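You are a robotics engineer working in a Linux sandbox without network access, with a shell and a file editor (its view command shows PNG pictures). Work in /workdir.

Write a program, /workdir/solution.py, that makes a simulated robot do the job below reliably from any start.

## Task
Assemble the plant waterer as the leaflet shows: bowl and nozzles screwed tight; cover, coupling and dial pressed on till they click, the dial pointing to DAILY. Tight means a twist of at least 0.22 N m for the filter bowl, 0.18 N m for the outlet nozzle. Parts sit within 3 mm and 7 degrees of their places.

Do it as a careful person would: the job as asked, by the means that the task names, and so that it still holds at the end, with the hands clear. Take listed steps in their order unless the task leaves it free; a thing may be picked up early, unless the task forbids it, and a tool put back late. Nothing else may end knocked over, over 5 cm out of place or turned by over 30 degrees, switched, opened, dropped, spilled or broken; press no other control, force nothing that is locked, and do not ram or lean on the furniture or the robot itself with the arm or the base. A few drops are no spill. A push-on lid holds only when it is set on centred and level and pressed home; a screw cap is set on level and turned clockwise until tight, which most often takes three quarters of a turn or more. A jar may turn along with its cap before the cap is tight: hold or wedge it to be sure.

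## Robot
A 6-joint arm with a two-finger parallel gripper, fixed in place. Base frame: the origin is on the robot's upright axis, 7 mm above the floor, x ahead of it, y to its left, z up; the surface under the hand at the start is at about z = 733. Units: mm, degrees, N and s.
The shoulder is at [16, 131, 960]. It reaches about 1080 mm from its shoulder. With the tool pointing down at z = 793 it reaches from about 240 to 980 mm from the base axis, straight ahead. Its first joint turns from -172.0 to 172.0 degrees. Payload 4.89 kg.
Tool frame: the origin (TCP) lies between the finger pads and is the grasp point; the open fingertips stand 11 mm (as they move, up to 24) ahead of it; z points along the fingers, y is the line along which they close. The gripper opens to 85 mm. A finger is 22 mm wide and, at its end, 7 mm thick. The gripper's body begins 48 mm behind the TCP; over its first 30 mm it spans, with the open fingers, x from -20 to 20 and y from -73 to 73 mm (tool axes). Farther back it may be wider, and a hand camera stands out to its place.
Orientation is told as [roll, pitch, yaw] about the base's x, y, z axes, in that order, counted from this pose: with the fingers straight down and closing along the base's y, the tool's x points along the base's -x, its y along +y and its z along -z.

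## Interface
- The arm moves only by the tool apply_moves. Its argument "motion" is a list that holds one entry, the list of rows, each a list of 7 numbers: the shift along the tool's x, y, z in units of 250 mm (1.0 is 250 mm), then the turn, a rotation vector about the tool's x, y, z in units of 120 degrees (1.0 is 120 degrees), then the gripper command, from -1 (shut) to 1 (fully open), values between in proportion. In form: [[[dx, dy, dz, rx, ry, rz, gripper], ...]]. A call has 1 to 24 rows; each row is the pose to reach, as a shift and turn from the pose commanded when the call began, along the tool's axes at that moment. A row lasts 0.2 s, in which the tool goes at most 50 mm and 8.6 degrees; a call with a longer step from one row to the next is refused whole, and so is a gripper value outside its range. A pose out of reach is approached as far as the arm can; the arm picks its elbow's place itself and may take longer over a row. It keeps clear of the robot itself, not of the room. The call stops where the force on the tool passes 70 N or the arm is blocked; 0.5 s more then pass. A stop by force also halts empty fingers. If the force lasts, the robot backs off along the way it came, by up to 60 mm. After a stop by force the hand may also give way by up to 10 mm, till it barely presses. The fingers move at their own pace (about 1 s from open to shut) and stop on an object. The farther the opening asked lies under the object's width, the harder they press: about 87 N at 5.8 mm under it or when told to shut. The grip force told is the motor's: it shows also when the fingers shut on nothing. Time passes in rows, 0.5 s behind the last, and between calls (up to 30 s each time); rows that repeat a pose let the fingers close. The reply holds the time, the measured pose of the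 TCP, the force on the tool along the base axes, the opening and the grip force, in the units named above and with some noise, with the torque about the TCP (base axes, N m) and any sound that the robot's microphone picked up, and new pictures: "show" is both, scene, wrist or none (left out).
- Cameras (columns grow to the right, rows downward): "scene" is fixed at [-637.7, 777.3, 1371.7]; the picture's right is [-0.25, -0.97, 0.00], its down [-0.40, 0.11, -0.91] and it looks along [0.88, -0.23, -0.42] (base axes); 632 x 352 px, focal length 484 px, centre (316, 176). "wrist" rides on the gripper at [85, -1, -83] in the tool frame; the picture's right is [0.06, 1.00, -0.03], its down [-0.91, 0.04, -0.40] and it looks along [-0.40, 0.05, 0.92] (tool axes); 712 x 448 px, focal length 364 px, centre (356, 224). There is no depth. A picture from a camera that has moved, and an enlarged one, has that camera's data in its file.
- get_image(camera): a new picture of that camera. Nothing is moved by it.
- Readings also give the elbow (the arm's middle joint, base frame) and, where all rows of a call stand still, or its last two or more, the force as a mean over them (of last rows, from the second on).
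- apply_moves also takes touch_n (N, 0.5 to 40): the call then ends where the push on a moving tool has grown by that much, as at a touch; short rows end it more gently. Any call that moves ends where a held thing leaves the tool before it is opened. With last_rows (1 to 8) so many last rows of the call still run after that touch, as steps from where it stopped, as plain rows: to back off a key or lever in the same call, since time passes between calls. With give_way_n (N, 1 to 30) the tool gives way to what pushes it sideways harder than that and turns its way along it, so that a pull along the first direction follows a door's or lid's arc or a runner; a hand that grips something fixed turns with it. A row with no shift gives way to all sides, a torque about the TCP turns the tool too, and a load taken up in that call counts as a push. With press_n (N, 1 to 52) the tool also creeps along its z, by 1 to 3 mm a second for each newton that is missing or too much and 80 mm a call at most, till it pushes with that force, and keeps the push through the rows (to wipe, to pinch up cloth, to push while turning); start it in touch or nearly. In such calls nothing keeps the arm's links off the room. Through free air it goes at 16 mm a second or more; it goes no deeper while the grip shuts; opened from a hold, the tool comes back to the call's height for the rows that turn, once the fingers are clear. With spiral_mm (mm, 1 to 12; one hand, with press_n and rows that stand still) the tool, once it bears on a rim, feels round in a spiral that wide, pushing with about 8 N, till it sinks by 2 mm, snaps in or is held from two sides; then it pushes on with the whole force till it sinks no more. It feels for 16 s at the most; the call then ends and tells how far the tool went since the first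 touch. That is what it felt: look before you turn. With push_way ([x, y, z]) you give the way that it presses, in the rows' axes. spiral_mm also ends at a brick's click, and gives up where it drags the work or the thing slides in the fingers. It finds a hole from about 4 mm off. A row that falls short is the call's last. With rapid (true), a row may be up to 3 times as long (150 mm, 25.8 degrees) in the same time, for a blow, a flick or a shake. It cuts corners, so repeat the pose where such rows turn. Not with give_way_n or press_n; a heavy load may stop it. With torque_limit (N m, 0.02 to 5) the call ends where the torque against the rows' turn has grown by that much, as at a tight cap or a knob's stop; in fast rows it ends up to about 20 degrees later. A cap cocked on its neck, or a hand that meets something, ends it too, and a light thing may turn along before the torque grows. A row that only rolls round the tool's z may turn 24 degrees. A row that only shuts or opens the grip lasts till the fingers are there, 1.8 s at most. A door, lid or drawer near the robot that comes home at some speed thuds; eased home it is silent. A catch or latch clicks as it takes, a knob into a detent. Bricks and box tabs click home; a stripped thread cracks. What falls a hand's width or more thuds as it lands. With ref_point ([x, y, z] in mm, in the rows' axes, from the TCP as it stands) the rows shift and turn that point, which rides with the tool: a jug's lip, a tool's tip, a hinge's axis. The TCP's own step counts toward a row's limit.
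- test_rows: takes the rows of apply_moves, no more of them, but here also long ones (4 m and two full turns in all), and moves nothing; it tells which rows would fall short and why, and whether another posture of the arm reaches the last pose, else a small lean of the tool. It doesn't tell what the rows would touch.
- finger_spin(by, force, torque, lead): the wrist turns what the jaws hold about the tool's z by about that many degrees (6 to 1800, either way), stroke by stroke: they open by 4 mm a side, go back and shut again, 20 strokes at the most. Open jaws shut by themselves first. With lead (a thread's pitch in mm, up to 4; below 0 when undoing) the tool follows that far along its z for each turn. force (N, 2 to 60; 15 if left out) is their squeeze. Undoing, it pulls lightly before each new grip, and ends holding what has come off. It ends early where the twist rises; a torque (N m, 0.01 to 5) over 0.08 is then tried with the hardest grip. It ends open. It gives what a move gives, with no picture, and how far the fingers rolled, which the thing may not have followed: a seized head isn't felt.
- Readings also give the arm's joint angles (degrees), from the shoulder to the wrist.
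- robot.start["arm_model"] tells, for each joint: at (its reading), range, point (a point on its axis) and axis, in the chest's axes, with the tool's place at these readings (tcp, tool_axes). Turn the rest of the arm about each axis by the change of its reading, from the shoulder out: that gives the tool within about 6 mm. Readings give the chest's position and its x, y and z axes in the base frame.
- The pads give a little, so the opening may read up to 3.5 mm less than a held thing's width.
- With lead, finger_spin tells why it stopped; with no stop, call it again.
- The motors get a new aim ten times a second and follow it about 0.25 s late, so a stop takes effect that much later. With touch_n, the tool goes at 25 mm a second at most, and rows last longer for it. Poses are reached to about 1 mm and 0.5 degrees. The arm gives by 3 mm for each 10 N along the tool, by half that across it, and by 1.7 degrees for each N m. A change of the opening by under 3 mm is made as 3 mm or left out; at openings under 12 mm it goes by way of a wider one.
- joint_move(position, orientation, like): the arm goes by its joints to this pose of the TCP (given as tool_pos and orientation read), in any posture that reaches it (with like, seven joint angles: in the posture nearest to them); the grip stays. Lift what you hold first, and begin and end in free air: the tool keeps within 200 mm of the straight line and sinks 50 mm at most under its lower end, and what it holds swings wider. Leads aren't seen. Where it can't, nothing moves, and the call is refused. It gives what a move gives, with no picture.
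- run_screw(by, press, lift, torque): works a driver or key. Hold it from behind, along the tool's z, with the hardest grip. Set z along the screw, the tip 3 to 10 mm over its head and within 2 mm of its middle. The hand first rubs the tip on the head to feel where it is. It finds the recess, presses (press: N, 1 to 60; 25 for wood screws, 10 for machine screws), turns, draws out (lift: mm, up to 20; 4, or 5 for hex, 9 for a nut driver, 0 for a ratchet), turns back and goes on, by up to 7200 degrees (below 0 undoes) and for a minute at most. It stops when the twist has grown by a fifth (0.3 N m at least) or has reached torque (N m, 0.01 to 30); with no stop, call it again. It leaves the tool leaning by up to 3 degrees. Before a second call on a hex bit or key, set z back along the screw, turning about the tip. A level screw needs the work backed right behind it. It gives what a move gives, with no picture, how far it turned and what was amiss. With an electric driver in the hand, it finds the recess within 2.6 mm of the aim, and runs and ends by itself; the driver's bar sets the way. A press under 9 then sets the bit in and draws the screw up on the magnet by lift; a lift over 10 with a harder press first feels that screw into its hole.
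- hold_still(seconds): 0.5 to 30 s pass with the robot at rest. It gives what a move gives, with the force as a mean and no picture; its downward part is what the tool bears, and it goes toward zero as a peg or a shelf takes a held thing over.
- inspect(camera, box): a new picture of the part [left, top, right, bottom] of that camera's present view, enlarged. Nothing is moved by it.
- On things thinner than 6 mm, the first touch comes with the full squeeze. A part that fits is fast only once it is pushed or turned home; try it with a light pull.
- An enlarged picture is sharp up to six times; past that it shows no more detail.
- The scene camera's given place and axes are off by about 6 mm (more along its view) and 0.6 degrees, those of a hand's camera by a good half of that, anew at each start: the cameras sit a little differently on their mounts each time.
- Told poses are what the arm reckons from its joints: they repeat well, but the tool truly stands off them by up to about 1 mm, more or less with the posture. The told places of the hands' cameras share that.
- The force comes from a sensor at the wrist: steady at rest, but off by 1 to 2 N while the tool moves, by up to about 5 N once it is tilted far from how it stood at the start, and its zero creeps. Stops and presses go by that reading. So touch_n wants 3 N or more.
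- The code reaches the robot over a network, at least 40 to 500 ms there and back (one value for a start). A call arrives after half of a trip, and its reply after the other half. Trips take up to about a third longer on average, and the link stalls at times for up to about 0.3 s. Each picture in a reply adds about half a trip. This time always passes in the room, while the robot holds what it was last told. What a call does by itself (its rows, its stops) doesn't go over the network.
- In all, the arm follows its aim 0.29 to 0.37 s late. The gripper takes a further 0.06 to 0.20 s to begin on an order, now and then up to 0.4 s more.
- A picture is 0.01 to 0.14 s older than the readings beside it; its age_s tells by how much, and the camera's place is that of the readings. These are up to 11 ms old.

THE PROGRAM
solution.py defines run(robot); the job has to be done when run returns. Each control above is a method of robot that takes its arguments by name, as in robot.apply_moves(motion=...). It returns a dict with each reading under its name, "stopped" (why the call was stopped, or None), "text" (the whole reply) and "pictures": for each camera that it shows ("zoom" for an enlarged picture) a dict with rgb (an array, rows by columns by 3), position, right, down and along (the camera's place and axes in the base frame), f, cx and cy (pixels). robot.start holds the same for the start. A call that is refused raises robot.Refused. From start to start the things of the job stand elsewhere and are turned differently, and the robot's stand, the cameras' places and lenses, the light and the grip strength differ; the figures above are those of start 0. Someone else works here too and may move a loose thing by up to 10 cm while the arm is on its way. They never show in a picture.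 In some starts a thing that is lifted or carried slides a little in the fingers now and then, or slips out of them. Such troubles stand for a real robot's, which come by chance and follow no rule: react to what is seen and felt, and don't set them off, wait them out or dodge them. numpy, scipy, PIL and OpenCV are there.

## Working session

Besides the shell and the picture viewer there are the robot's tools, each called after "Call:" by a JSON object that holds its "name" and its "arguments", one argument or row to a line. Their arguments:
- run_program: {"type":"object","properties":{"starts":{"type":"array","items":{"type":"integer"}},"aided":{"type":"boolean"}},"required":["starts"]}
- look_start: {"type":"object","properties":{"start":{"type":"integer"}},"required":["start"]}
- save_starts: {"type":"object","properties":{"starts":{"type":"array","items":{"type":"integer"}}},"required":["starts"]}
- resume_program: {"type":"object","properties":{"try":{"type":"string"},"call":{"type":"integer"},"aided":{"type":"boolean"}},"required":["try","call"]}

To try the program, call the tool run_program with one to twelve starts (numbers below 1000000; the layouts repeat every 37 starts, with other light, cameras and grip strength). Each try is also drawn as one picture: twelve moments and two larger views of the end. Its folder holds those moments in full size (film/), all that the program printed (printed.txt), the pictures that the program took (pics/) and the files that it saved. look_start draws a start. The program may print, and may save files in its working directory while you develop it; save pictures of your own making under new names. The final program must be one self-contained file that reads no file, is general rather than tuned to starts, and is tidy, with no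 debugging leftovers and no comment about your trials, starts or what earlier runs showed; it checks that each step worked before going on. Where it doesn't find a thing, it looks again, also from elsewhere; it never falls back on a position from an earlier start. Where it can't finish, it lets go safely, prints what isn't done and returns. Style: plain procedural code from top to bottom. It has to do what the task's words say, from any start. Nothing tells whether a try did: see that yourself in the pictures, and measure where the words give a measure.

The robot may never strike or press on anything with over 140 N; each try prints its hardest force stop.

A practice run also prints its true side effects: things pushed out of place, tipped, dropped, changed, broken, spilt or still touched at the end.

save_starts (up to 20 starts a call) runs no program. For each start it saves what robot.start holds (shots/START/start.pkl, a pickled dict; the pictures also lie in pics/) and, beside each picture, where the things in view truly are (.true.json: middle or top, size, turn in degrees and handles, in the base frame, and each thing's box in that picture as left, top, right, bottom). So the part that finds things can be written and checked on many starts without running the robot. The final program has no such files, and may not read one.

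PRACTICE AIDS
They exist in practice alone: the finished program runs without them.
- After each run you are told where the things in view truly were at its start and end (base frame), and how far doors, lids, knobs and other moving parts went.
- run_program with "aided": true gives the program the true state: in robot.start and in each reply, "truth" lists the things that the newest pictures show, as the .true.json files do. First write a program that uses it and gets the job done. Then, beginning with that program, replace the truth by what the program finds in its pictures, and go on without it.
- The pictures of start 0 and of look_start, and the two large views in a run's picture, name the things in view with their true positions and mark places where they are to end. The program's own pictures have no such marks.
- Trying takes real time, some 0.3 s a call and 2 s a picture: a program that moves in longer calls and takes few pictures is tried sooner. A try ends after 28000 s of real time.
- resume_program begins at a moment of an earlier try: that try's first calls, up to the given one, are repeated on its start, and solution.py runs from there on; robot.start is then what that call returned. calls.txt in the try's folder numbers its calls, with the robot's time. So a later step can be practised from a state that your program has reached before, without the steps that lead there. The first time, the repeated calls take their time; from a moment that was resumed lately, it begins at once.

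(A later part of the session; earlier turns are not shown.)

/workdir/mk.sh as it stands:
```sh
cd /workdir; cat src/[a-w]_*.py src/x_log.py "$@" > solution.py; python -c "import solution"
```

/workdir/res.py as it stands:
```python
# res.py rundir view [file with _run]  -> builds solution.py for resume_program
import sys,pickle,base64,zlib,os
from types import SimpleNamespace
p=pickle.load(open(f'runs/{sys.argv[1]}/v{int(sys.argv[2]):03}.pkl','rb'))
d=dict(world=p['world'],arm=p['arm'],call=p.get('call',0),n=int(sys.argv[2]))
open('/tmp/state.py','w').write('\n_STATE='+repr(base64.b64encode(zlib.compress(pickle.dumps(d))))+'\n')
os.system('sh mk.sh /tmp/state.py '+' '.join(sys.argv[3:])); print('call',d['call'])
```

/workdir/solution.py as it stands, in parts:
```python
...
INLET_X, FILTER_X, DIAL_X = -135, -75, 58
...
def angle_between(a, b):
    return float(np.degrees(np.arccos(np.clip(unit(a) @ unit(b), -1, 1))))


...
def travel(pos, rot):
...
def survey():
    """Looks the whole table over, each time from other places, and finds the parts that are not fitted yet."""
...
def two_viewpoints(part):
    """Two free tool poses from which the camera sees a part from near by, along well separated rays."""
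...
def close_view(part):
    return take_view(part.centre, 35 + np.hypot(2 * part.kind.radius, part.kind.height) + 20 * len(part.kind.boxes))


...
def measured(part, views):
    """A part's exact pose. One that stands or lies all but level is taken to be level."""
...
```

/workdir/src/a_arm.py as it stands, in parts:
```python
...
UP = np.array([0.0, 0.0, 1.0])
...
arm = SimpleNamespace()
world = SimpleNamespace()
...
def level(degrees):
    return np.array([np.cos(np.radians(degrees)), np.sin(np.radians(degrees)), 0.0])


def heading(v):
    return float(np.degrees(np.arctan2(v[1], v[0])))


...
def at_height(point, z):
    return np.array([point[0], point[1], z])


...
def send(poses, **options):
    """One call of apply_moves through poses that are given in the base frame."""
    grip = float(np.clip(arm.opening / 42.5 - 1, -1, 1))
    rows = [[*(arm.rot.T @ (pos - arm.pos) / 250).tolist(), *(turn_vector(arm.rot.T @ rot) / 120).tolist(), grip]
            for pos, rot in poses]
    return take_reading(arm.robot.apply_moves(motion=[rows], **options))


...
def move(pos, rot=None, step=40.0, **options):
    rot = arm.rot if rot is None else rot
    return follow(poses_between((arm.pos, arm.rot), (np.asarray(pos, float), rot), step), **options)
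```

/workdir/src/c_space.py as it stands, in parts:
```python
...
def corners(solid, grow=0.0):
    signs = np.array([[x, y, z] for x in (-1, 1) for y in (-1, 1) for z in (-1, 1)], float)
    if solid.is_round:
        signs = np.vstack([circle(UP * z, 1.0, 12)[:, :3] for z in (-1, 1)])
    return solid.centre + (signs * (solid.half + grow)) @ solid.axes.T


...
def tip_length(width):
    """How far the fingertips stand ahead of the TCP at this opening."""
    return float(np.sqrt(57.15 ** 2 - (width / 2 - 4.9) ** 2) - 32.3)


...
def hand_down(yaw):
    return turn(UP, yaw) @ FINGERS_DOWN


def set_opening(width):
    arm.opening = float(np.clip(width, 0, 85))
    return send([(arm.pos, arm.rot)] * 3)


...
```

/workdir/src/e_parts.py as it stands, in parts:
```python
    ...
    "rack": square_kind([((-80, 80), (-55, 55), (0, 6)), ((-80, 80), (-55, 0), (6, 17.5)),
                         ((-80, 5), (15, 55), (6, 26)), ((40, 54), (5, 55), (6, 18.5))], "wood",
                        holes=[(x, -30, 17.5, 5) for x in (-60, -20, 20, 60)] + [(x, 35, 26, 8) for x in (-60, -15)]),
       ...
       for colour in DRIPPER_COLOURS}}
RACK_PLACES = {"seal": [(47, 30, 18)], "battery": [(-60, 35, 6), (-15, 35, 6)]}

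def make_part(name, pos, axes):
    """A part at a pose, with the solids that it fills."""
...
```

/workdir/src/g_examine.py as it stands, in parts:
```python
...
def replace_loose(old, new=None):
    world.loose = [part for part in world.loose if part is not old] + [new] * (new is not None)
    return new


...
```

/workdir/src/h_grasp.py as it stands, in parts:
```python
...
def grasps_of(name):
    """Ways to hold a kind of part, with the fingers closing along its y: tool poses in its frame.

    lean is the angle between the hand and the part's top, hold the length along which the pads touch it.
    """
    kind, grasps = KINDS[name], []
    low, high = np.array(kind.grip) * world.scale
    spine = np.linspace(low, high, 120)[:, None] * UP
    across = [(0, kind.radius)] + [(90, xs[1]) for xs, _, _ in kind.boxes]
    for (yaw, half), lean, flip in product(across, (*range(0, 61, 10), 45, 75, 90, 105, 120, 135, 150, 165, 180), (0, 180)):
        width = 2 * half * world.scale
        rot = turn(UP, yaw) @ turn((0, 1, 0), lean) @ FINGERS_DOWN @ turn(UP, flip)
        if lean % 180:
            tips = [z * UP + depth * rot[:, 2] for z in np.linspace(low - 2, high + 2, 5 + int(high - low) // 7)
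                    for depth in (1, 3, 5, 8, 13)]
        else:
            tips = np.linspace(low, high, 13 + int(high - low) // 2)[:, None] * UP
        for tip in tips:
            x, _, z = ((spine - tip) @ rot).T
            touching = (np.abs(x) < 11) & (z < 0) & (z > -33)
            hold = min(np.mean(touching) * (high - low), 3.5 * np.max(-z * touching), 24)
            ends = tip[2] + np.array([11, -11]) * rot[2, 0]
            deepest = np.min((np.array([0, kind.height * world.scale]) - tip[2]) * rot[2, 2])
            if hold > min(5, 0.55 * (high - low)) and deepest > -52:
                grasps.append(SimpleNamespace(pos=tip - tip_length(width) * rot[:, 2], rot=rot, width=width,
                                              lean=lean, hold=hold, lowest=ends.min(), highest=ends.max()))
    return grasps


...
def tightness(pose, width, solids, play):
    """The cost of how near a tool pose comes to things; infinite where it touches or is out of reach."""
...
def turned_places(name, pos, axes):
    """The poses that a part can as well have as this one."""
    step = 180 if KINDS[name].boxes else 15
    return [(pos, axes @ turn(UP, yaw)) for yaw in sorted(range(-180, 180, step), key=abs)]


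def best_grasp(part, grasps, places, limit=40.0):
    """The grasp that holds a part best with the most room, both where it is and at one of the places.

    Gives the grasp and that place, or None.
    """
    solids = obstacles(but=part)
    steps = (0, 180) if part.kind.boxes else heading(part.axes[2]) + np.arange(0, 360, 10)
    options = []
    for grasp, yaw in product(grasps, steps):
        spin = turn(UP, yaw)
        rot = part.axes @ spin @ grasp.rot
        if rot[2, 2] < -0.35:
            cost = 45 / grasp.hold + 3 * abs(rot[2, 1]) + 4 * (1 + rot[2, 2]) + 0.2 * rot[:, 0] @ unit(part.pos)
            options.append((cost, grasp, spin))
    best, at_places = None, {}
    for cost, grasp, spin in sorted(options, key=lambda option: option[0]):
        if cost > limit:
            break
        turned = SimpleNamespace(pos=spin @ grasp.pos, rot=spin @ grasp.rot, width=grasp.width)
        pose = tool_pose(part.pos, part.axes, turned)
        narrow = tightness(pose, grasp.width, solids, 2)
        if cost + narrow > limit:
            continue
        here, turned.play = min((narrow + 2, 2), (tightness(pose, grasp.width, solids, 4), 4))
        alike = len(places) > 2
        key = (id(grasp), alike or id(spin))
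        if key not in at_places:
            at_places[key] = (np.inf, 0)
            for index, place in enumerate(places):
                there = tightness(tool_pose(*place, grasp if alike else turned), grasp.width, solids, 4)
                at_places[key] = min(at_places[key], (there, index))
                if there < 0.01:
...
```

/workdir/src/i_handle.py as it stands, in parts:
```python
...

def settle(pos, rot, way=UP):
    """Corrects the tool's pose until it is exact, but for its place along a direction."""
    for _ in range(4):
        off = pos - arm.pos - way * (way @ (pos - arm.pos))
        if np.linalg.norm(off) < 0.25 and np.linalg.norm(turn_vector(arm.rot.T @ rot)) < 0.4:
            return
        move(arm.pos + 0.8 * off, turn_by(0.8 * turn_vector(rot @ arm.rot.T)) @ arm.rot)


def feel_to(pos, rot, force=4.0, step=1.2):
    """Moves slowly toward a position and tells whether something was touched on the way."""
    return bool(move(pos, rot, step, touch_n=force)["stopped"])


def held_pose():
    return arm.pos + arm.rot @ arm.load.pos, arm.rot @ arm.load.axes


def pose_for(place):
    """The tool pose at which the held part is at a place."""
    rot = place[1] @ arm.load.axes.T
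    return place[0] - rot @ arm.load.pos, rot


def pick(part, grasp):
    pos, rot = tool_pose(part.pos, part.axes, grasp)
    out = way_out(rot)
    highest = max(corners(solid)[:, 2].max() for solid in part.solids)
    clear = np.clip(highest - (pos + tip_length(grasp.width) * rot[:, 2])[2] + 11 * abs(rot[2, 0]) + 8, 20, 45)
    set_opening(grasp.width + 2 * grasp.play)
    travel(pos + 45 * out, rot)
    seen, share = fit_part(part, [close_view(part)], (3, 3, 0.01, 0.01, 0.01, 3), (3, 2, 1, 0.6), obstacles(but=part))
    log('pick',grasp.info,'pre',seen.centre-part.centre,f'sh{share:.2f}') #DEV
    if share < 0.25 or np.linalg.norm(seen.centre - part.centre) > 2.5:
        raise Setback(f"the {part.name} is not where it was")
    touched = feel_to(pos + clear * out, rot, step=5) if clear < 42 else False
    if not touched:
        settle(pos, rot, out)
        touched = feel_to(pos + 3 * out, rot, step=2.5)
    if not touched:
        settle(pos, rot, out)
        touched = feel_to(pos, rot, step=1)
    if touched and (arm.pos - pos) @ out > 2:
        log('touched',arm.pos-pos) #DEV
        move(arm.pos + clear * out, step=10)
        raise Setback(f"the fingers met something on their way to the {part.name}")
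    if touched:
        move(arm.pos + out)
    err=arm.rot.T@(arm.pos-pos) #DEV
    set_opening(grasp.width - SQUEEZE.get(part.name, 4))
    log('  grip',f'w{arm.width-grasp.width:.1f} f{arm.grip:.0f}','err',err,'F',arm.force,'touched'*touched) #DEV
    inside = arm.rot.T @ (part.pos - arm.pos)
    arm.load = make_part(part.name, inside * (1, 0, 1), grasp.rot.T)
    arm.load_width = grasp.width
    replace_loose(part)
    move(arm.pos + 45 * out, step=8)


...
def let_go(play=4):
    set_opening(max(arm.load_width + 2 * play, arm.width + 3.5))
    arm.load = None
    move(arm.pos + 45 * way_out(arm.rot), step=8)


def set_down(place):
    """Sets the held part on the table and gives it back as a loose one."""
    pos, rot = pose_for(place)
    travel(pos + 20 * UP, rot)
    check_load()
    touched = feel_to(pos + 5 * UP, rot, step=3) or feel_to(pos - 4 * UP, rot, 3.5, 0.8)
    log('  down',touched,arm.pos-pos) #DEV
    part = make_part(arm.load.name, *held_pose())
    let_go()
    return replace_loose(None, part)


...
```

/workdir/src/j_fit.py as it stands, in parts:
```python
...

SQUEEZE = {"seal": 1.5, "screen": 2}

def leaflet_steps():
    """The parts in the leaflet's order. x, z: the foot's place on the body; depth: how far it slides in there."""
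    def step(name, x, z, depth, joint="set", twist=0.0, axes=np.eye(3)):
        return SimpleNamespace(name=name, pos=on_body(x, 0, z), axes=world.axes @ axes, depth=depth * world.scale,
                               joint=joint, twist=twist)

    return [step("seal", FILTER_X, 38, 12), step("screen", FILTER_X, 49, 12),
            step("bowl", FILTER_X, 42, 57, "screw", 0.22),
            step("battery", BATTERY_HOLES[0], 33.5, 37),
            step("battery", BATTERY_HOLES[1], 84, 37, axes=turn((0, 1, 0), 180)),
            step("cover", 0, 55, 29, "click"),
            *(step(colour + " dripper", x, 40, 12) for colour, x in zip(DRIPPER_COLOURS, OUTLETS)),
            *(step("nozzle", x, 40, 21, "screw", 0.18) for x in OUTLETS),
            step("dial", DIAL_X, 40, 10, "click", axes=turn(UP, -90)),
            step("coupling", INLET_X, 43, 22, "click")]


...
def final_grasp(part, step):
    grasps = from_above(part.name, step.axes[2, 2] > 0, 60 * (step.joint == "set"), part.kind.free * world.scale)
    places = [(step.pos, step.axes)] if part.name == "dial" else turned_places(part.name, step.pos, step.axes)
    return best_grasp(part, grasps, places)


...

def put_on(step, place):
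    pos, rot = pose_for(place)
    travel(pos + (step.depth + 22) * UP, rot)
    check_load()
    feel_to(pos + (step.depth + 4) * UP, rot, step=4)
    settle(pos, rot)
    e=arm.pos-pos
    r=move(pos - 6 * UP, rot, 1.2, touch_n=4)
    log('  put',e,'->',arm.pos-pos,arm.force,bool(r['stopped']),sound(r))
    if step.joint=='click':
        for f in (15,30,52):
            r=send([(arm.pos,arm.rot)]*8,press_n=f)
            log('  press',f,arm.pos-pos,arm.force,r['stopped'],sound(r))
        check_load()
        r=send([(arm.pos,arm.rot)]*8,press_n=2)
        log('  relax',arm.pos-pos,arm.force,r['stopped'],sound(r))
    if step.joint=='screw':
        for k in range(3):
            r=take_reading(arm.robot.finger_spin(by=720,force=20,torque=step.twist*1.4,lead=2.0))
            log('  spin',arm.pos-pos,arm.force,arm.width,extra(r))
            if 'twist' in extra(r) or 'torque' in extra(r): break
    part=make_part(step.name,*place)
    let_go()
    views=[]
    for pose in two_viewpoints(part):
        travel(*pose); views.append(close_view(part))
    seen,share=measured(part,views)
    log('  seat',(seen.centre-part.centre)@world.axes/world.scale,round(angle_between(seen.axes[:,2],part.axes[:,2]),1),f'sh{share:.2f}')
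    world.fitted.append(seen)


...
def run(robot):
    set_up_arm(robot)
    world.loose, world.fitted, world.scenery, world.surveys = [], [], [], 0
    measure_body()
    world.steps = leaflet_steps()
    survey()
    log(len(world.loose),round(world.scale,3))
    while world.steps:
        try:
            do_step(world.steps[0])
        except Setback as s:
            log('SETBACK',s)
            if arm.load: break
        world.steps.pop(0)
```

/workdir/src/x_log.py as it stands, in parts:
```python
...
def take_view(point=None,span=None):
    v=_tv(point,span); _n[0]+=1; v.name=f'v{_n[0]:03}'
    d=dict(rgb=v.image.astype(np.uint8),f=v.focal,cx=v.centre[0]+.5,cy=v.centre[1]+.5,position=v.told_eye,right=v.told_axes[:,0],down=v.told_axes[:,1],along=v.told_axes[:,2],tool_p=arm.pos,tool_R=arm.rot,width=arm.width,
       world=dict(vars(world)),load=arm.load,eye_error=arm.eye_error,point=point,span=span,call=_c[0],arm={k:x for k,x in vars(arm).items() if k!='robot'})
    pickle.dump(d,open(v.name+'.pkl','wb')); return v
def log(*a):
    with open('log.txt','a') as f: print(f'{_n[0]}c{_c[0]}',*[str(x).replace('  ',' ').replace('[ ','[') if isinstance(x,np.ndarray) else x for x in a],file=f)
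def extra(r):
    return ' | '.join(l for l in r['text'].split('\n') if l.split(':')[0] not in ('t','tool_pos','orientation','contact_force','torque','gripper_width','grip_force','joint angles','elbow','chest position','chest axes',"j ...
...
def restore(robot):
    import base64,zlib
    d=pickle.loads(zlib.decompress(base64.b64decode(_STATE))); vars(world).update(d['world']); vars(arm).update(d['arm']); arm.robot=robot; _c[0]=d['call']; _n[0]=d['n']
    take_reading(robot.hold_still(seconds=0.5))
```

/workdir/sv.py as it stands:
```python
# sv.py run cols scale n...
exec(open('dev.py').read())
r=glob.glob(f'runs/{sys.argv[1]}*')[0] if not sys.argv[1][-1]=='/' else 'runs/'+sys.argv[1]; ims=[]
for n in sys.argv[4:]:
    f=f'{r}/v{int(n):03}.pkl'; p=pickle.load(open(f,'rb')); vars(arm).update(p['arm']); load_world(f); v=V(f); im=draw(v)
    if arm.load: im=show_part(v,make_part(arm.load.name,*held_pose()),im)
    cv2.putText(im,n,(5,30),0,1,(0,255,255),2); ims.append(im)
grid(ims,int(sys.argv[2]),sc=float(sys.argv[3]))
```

```bash
cd /workdir && python - <<'E'
s=open('src/i_handle.py').read()
a=s.index('def settle'); b=s.index('def held_pose')
s=s[:a]+'''def settle(pos, rot, point, way=UP):
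    """Brings a point that rides with the tool to where it is at a tool pose, but for its place along a direction.

    The joints stick on small corrections, so each one is made by stepping away and back.
    """
    aside = 2.5 * (way + level(heading(pos - arm.root) + 90))
    for count in range(6):
        off = pos + rot @ point - arm.pos - arm.rot @ point
        off -= way * (way @ off)
        if np.linalg.norm(off) < 0.25 + 0.04 * count:
            break
        send([(arm.pos + off + share * aside, arm.rot) for share in (1, 1, 0.5, 0, 0)])
    world.settled=(count,round(np.linalg.norm(off),1)) #DEV


def feel_by(shift, force=4.0, step=1.2):
    """Moves slowly and tells whether something was touched on the way."""
    return bool(move(arm.pos + shift, step=step, touch_n=force)["stopped"])


'''+s[b:]
a=s.index('    touched = feel_to(pos + clear'); b=s.index('    if touched and')
s=s[:a]+'''    settle(pos, rot, UP * tip_length(grasp.width), out)
    touched = feel_by(out * (out @ (pos - arm.pos)), step=2.5)
'''+s[b:]
s=s.replace('''    highest = max(corners(solid)[:, 2].max() for solid in part.solids)
    clear = np.clip(highest - (pos + tip_length(grasp.width) * rot[:, 2])[2] + 11 * abs(rot[2, 0]) + 8, 20, 45)
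''','').replace("move(arm.pos + clear * out, step=10)","move(pos + 45 * out, step=10)")
s=s.replace("touched = feel_to(pos + 5 * UP, rot, step=3) or feel_to(pos - 4 * UP, rot, 3.5, 0.8)","touched = feel_by(-15 * UP, step=3) or feel_by(-9 * UP, 3.5, 0.8)")
s=s.replace("'touched'*touched)","'touched'*touched,world.settled)")
s=s.replace('''    inside = arm.rot.T @ (part.pos - arm.pos)
    arm.load = make_part(part.name, inside * (1, 0, 1), grasp.rot.T)
''','''    arm.load = make_part(part.name, inside * (1, 0, 1), grasp.rot.T)
''').replace("    err=arm.rot.T@(arm.pos-pos) #DEV\n","    err=arm.rot.T@(arm.pos-pos) #DEV\n    inside = arm.rot.T @ (part.pos - arm.pos)\n")
open('src/i_handle.py','w').write(s)
s=open('src/j_fit.py').read()
s=s.replace('''    feel_to(pos + (step.depth + 4) * UP, rot, step=4)
    settle(pos, rot)
    e=arm.pos-pos
    r=move(pos - 6 * UP, rot, 1.2, touch_n=4)
    log('  put',e,'->',arm.pos-pos,''','''    feel_by(-16 * UP, step=4)
    settle(pos, rot, arm.load.pos)
    r=move(at_height(arm.pos,pos[2]-6), step=1.2, touch_n=4)
    log('  put',world.settled,'->',held_pose()[0]-place[0],''').replace('{"seal": 1.5, "screen": 2}','{"seal": 6}')
open('src/j_fit.py','w').write(s)
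E
cat > src/x5.py <<'E'
def _run(robot):
    restore(robot)
    part=[p for p in world.loose if p.name=='seal'][0]; rack=world.loose[0]
    rot=hand_down(heading(rack.axes[:,0])+90); w=42*world.scale
    for low,sq in ((1,6),(-2,3),(-2,6),(-2,9)):
        pos=part.pos+UP*(low+tip_length(w-sq))
        set_opening(w+8); move(pos+25*UP,rot,step=10); settle(pos,rot,UP*22); feel_by(UP*(pos-arm.pos)[2])
        set_opening(w-sq); r=move(arm.pos+15*UP,step=3); take_view(part.centre+15*UP,70); log(low,sq,world.settled,round(arm.width-w,1),arm.grip,r['stopped'])
        feel_by(UP*(pos-arm.pos)[2])
    set_opening(w+8); set_opening(w-6)
    arm.load=make_part('seal',arm.rot.T@(part.pos-arm.pos),arm.rot.T@part.axes); arm.load_width=w; replace_loose(part)
    move(arm.pos+60*UP,step=5); st=world.steps[0]
    pos,rot=pose_for((st.pos,part.axes)); move(pos+40*UP,rot,step=15); feel_by(-22*UP); settle(pos,rot,arm.load.pos); take_view(st.pos+15*UP,70)
    r=move(at_height(arm.pos,pos[2]),step=1,touch_n=3); log(held_pose()[0]-st.pos,r['stopped']); take_view(st.pos+8*UP,70)
    set_opening(w+8); take_view(st.pos+8*UP,70); move(arm.pos+40*UP)
E
python res.py 008_start0 32 src/x5.py
```

```text
call 0
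```

Call:
{"name": "resume_program", "arguments": {
  "try": "008_start0",
  "call": 75
}}

```text
start 0: the program ran to its end; ended at 252 s after 56 calls; force stops 0; side effects: none; picture: runs/011_start0/film.png
truly, at the start (base frame, mm): filter seal middle [412.0, 618.0, 754.0], turned -49.0 degrees; filter screen middle [948.0, 225.0, 758.0], turned 31.0 degrees; timer battery middle [293.0, 435.0, 758.0], turned 11.0 degrees; timer battery middle [347.0, 700.0, 764.0], turned -49.0 degrees; blue dripper middle [508.0, 395.0, 743.0], turned -148.0 degrees; red dripper middle [548.0, 693.0, 743.0], turned 65.0 degrees; yellow dripper middle [633.0, 476.0, 743.0], turned -7.0 degrees; white dripper middle [517.0, 778.0, 743.0], turned -15.0 degrees; filter bowl middle [886.0, 282.0, 754.0], turned -28.0 degrees; battery cover middle [788.0, 350.0, 751.0], turned -53.0 degrees; timer dial middle [842.0, 54.0, 742.0], turned 101.0 degrees; hose coupling middle [188.0, 722.0, 748.0], turned 5.0 degrees; outlet nozzle middle [649.0, 542.0, 746.0], turned -61.0 degrees; outlet nozzle middle [917.0, 119.0, 746.0], turned 136.0 degrees; outlet nozzle middle [696.0, 419.0, 746.0], turned -58.0 degrees; outlet nozzle middle [520.0, 269.0, 746.0], turned 114.0 degrees
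truly, at the end (base frame, mm): filter seal middle [412.0, 618.0, 754.0], turned -48.0 degrees; filter screen middle [948.0, 225.0, 758.0], turned 31.0 degrees; timer battery middle [293.0, 435.0, 758.0], turned 11.0 degrees; timer battery middle [348.0, 700.0, 764.0], turned -49.0 degrees; blue dripper middle [508.0, 395.0, 743.0], turned -148.0 degrees; red dripper middle [548.0, 693.0, 743.0], turned 65.0 degrees; yellow dripper middle [633.0, 476.0, 743.0], turned -7.0 degrees; white dripper middle [517.0, 778.0, 743.0], turned -15.0 degrees; filter bowl middle [886.0, 282.0, 754.0], turned -28.0 degrees; battery cover middle [788.0, 350.0, 751.0], turned -53.0 degrees; timer dial middle [842.0, 54.0, 742.0], turned 101.0 degrees; hose coupling middle [188.0, 722.0, 748.0], turned 5.0 degrees; outlet nozzle middle [649.0, 542.0, 746.0], turned -61.0 degrees; outlet nozzle middle [917.0, 119.0, 746.0], turned 136.0 degrees; outlet nozzle middle [696.0, 419.0, 746.0], turned -58.0 degrees; outlet nozzle middle [520.0, 269.0, 746.0], turned 114.0 degrees
```

```bash
cd /workdir && cat runs/011*/log.txt;  python sv.py 011 4 0.55 33 34 35 36 37 38 39
```

```text
33c13 1 6 (5, np.float64(0.6)) -5.8 0.0 None
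34c22 -2 3 (2, np.float64(0.3)) -2.6 0.7 None
35c29 -2 6 (0, np.float64(0.2)) -6.2 0.1 None
36c39 -2 9 (3, np.float64(0.3)) -9.0 0.3 None
37c52 [-0.3 -0.5 -0.5] None
39c56 END wall 64 cpu 1
```

View /workdir/v/a.png

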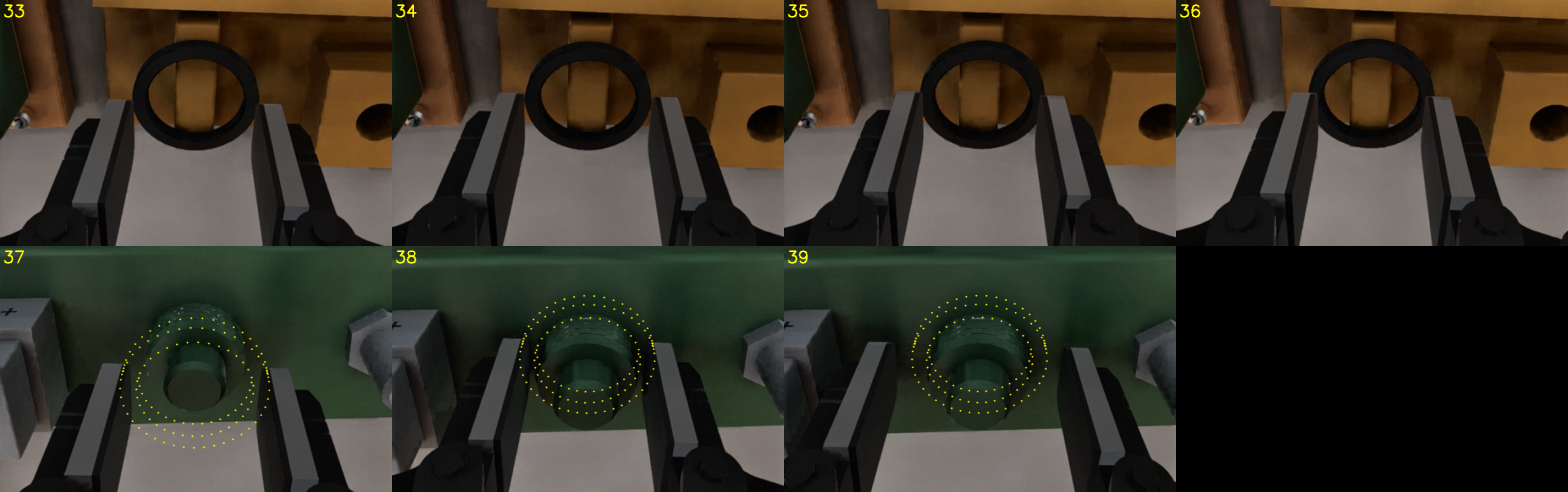

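```bash
cd /workdir && cat > src/x5.py <<'E'
def _run(robot):
    restore(robot)
    part=[p for p in world.loose if p.name=='seal'][0]; rack=world.loose[0]
    rot=hand_down(heading(rack.axes[:,0])+90); w=42*world.scale
    pos=part.pos+UP*(-3+tip_length(w-10))
    set_opening(w+8); move(pos+25*UP,rot,step=10); settle(pos,rot,UP*22); feel_by(UP*(pos-arm.pos)[2])
    for sq in (9,13,17,21,25):
        set_opening(w-sq); take_view(part.centre,55); log(sq,round(arm.width-w,1),arm.grip,arm.force)
        if arm.grip>10: break
    for k in range(5):
        r=move(arm.pos+2*UP,step=1); log(round(arm.width-w,1),arm.grip,extra(r))
    move(arm.pos+10*UP,step=3);take_view(part.centre+20*UP,70)
    arm.load=make_part('seal',rot.T@(part.pos-pos),arm.rot.T@part.axes); arm.load_width=w; replace_loose(part)
    move(arm.pos+40*UP,step=5); st=world.steps[0]
    pos,rot=pose_for((st.pos,part.axes)); move(pos+40*UP,rot,step=15); feel_by(-12*UP); settle(pos,rot,arm.load.pos); take_view(st.pos+25*UP,70)
    for sq in (7,3):
        set_opening(w-sq); take_view(st.pos+20*UP,70); log(sq,round(arm.width-w,1),arm.grip,arm.force)
    r=move(at_height(arm.pos,pos[2]),step=1,touch_n=3); log(held_pose()[0]-st.pos,r['stopped']); take_view(st.pos+8*UP,70)
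    set_opening(w+8); take_view(st.pos+8*UP,70); move(arm.pos+40*UP)
E
python res.py 008_start0 32 src/x5.py
```

```text
call 0
```

Call:
{"name": "resume_program", "arguments": {
  "try": "008_start0",
  "call": 75
}}

```text
start 0: the program ran to its end; ended at 189 s after 34 calls; force stops 0; side effects: none; picture: runs/012_start0/film.png
truly, at the start (base frame, mm): filter seal middle [412.0, 618.0, 754.0], turned -49.0 degrees; filter screen middle [948.0, 225.0, 758.0], turned 31.0 degrees; timer battery middle [293.0, 435.0, 758.0], turned 11.0 degrees; timer battery middle [347.0, 700.0, 764.0], turned -49.0 degrees; blue dripper middle [508.0, 395.0, 743.0], turned -148.0 degrees; red dripper middle [548.0, 693.0, 743.0], turned 65.0 degrees; yellow dripper middle [633.0, 476.0, 743.0], turned -7.0 degrees; white dripper middle [517.0, 778.0, 743.0], turned -15.0 degrees; filter bowl middle [886.0, 282.0, 754.0], turned -28.0 degrees; battery cover middle [788.0, 350.0, 751.0], turned -53.0 degrees; timer dial middle [842.0, 54.0, 742.0], turned 101.0 degrees; hose coupling middle [188.0, 722.0, 748.0], turned 5.0 degrees; outlet nozzle middle [649.0, 542.0, 746.0], turned -61.0 degrees; outlet nozzle middle [917.0, 119.0, 746.0], turned 136.0 degrees; outlet nozzle middle [696.0, 419.0, 746.0], turned -58.0 degrees; outlet nozzle middle [520.0, 269.0, 746.0], turned 114.0 degrees
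truly, at the end (base frame, mm): filter seal middle [488.0, 498.0, 780.0], turned -67.0 degrees; filter screen middle [948.0, 225.0, 758.0], turned 31.0 degrees; timer battery middle [293.0, 435.0, 758.0], turned 11.0 degrees; timer battery middle [347.0, 700.0, 764.0], turned -49.0 degrees; blue dripper middle [508.0, 395.0, 743.0], turned -148.0 degrees; red dripper middle [548.0, 693.0, 743.0], turned 65.0 degrees; yellow dripper middle [633.0, 476.0, 743.0], turned -7.0 degrees; white dripper middle [517.0, 778.0, 743.0], turned -15.0 degrees; filter bowl middle [886.0, 282.0, 754.0], turned -28.0 degrees; battery cover middle [788.0, 350.0, 751.0], turned -53.0 degrees; timer dial middle [842.0, 54.0, 742.0], turned 101.0 degrees; hose coupling middle [188.0, 722.0, 748.0], turned 5.0 degrees; outlet nozzle middle [649.0, 542.0, 746.0], turned -61.0 degrees; outlet nozzle middle [917.0, 119.0, 746.0], turned 136.0 degrees; outlet nozzle middle [696.0, 419.0, 746.0], turned -58.0 degrees; outlet nozzle middle [520.0, 269.0, 746.0], turned 114.0 degrees
```

```bash
cd /workdir && cat runs/012*/log.txt;  python sv.py 012 4 0.55 $(ls runs/012*/v*.pkl | sed 's/.*v0//; s/.pkl//')
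```

```text
33c6 9 -8.2 1.5 [-0.1 -0.4 0.2]
34c8 13 -12.2 0.6 [-0.4 -0.7 -0.1]
35c10 17 -18.6 3.2 [-0.4 -0.4 0.3]
36c12 21 -21.0 9.4 [-0.5 -0.5 2.7]
37c14 25 -22.2 28.4 [-0.2 -0.3 0.2]
37c15 -22.2 28.8 mean force: [-0.77, -1.1, -0.47]
37c16 -22.2 28.5 mean force: [-0.44, -0.69, -0.55]
37c17 -22.2 29.3 mean force: [-0.04, -0.34, -0.91]
37c18 -22.2 29.1 mean force: [0.38, -0.41, -0.75]
37c19 -22.2 28.7 mean force: [-0.02, -0.29, -0.98]
40c27 7 -7.5 0.0 [-0.9 -0.2 -0.2]
41c29 3 -3.4 0.3 [-0.8 -0.3 -0.3]
41c30 [0.3 0.3 7.0] stopped in row 23: the force on the tool changed by as much as was asked; the commanded pose now lies on the row's line, as far along as the tool got
43c34 END wall 43 cpu 0
```

View /workdir/v/a.png

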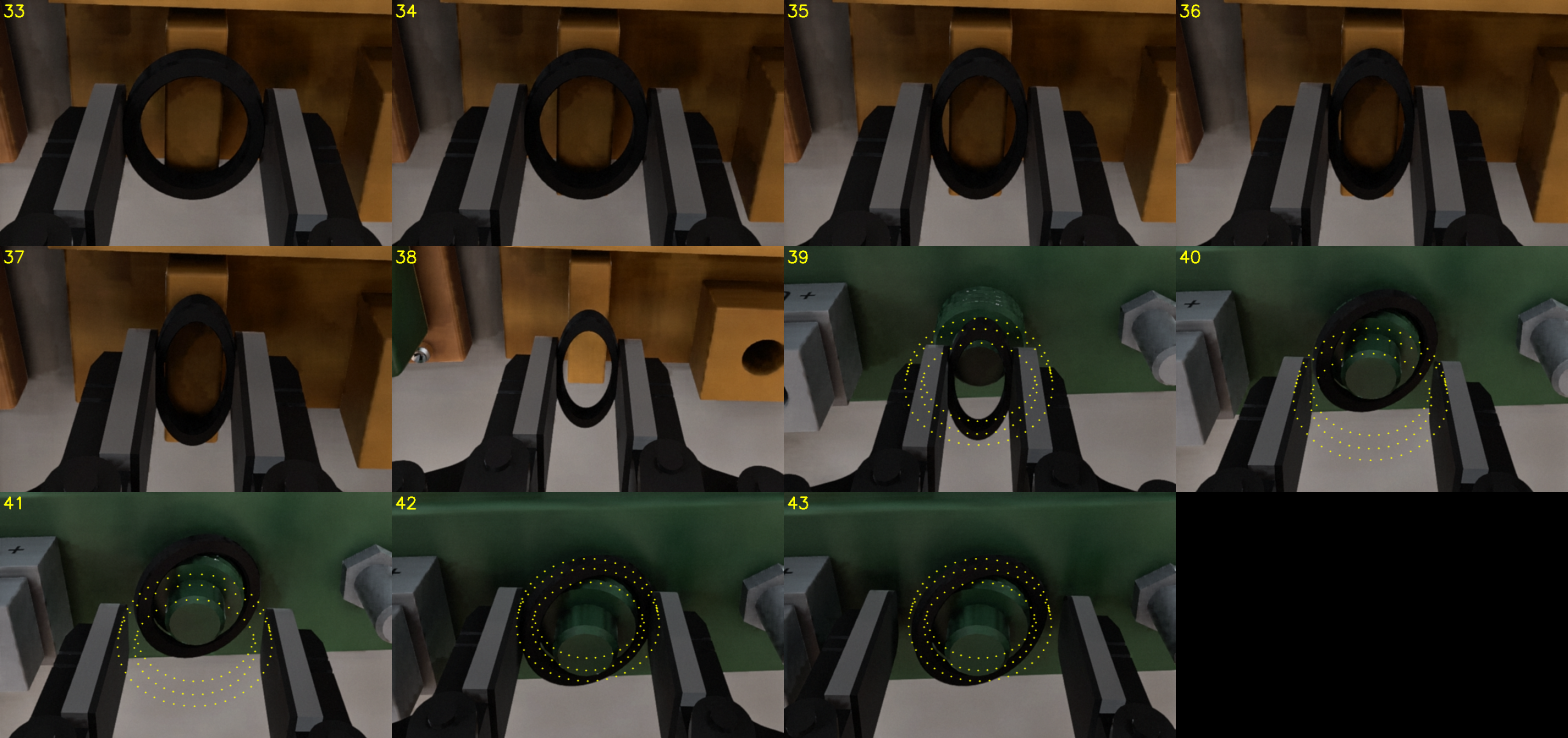

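```bash
cd /workdir
python - <<'E'
s=open('src/e_parts.py').read()
s=s.replace('((40, 54), (5, 55), (6, 18.5))], "wood",','((40, 54), (5, 55), (6, 18.5)),\n                         ((40, 54), (16, 44), (18.5, 24.5))], "wood",')
s=s.replace('RACK_PLACES =','SQUASHED_SEAL = 10\nRACK_PLACES =')
open('src/e_parts.py','w').write(s)
s=open('src/h_grasp.py').read()
s=s.replace("    across = [(0, kind.radius)] +","    across = [(0, SQUASHED_SEAL if name == \"seal\" else kind.radius)] +")
s=s.replace("    options = []\n    for grasp, yaw","    give = round((part.kind.radius - SQUASHED_SEAL) * world.scale) if part.name == \"seal\" else 0\n    options = []\n    for grasp, yaw")
s=s.replace("solids, 2)\n","solids, give + 2)\n").replace("min((narrow + 2, 2), (tightness(pose, grasp.width, solids, 4), 4))","min((narrow + 2, give + 2), (tightness(pose, grasp.width, solids, give + 4), give + 4))")
open('src/h_grasp.py','w').write(s)
s=open('src/i_handle.py').read()
s=s.replace("SQUEEZE.get(part.name, 4)","6").replace("round(np.linalg.norm(off),1))","float(round(np.linalg.norm(off),1)))")
open('src/i_handle.py','w').write(s)
s=open('src/j_fit.py').read()
s=s.replace('SQUEEZE = {"seal": 6}\n\n\n','')
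s=s.replace('step("seal", FILTER_X, 38, 12)','step("seal", FILTER_X, 38, 24, "lay")')
s=s.replace("    places = [(step.pos, step.axes)] if part.name == \"dial\" else turned_places(part.name, step.pos, step.axes)","    pos = step.pos + UP * (step.depth + 3) * (step.joint == \"lay\")\n    places = [(pos, step.axes)] if part.name == \"dial\" else turned_places(part.name, pos, step.axes)")
s=s.replace('''def put_on(step, place):
    pos, rot = pose_for(place)
''','''def look(part):
    views=[]
    for pose in two_viewpoints(part):
        travel(*pose); views.append(close_view(part))
    seen,share=measured(part,views)
    log('  seat',(seen.centre-part.centre)@world.axes/world.scale,round(angle_between(seen.axes[:,2],part.axes[:,2]),1),f'sh{share:.2f}')
    return seen


def put_on(step, place):
    place=(step.pos,place[1])
    pos, rot = pose_for(place)
''')
s=s.replace('''    r=move(at_height(arm.pos,pos[2]-6), step=1.2, touch_n=4)
''','''    if step.joint=='lay':
        feel_by(-5*UP); set_opening(26*world.scale); take_view(step.pos+20*UP,70); log('  w',arm.width,arm.grip); pos=pos+UP*17
    r=move(at_height(arm.pos,pos[2]-6), step=1.2, touch_n=4)
    take_view(step.pos+20*UP,80)
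''')
a=s.index("    views=[]\n    for pose in two_viewpoints(part):",s.index("    let_go()")); b=s.index("    world.fitted.append(seen)")
s=s[:a]+'''    seen=look(part)
    if step.joint=='lay':
        for yaw in (45,135):
            rot=hand_down(heading(world.axes[:,0])+yaw); w=42*world.scale; pos=step.pos+UP*(tip_length(w)+1.5)
            set_opening(w+18); travel(pos+30*UP,rot); settle(pos,rot,UP*22); t=feel_by(UP*(pos-arm.pos)[2],step=2.5); set_opening(w+.5); take_view(step.pos,70); log('  centre',t,arm.width-w); set_opening(w+8); move(arm.pos+30*UP)
        seen=look(part)
'''+s[b:]
s=s.replace("    let_go()\n","    let_go(15 if step.joint=='lay' else 4)\n")
s=s.replace('''    survey()
    log(len''','''    survey()
    work()


def work():
    log(len''')
open('src/j_fit.py','w').write(s)
E
cat > src/x5.py <<'E'
def _run(robot):
    restore(robot); n=len(world.steps); world.steps=leaflet_steps()[-n:]
    world.loose=[make_part(p.name,p.pos,p.axes) for p in world.loose]
    work()
E
python res.py 008_start0 32 src/x5.py
```

```text
call 0
```

Call:
{"name": "resume_program", "arguments": {
  "try": "008_start0",
  "call": 75
}}

```text
start 0: the program ran to its end; ended at 2258 s after 827 calls; force stops 0; side effects: none; picture: runs/013_start0/film.png
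truly, at the start (base frame, mm): filter seal middle [412.0, 618.0, 754.0], turned -49.0 degrees; filter screen middle [948.0, 225.0, 758.0], turned 31.0 degrees; timer battery middle [293.0, 435.0, 758.0], turned 11.0 degrees; timer battery middle [347.0, 700.0, 764.0], turned -49.0 degrees; blue dripper middle [508.0, 395.0, 743.0], turned -148.0 degrees; red dripper middle [548.0, 693.0, 743.0], turned 65.0 degrees; yellow dripper middle [633.0, 476.0, 743.0], turned -7.0 degrees; white dripper middle [517.0, 778.0, 743.0], turned -15.0 degrees; filter bowl middle [886.0, 282.0, 754.0], turned -28.0 degrees; battery cover middle [788.0, 350.0, 751.0], turned -53.0 degrees; timer dial middle [842.0, 54.0, 742.0], turned 101.0 degrees; hose coupling middle [188.0, 722.0, 748.0], turned 5.0 degrees; outlet nozzle middle [649.0, 542.0, 746.0], turned -61.0 degrees; outlet nozzle middle [917.0, 119.0, 746.0], turned 136.0 degrees; outlet nozzle middle [696.0, 419.0, 746.0], turned -58.0 degrees; outlet nozzle middle [520.0, 269.0, 746.0], turned 114.0 degrees
truly, at the end (base frame, mm): filter seal middle [489.0, 497.0, 777.0], turned -140.0 degrees; filter bowl middle [489.0, 497.0, 813.0], turned 62.0 degrees; battery cover middle [541.0, 445.0, 806.0], turned 135.0 degrees; timer dial middle [581.0, 405.0, 781.0], turned -57.0 degrees; hose coupling middle [448.0, 539.0, 800.0], turned 26.0 degrees; outlet nozzle middle [652.0, 333.0, 792.0], turned -52.0 degrees; outlet nozzle middle [688.0, 297.0, 792.0], turned 142.0 degrees; outlet nozzle middle [724.0, 261.0, 792.0], turned 122.0 degrees; outlet nozzle middle [617.0, 369.0, 792.0], turned 170.0 degrees; parts block middle [360.0, 633.0, 746.0], turned -49.0 degrees; leaflet middle [825.0, 675.0, 863.0],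 turned -46.0 degrees
```

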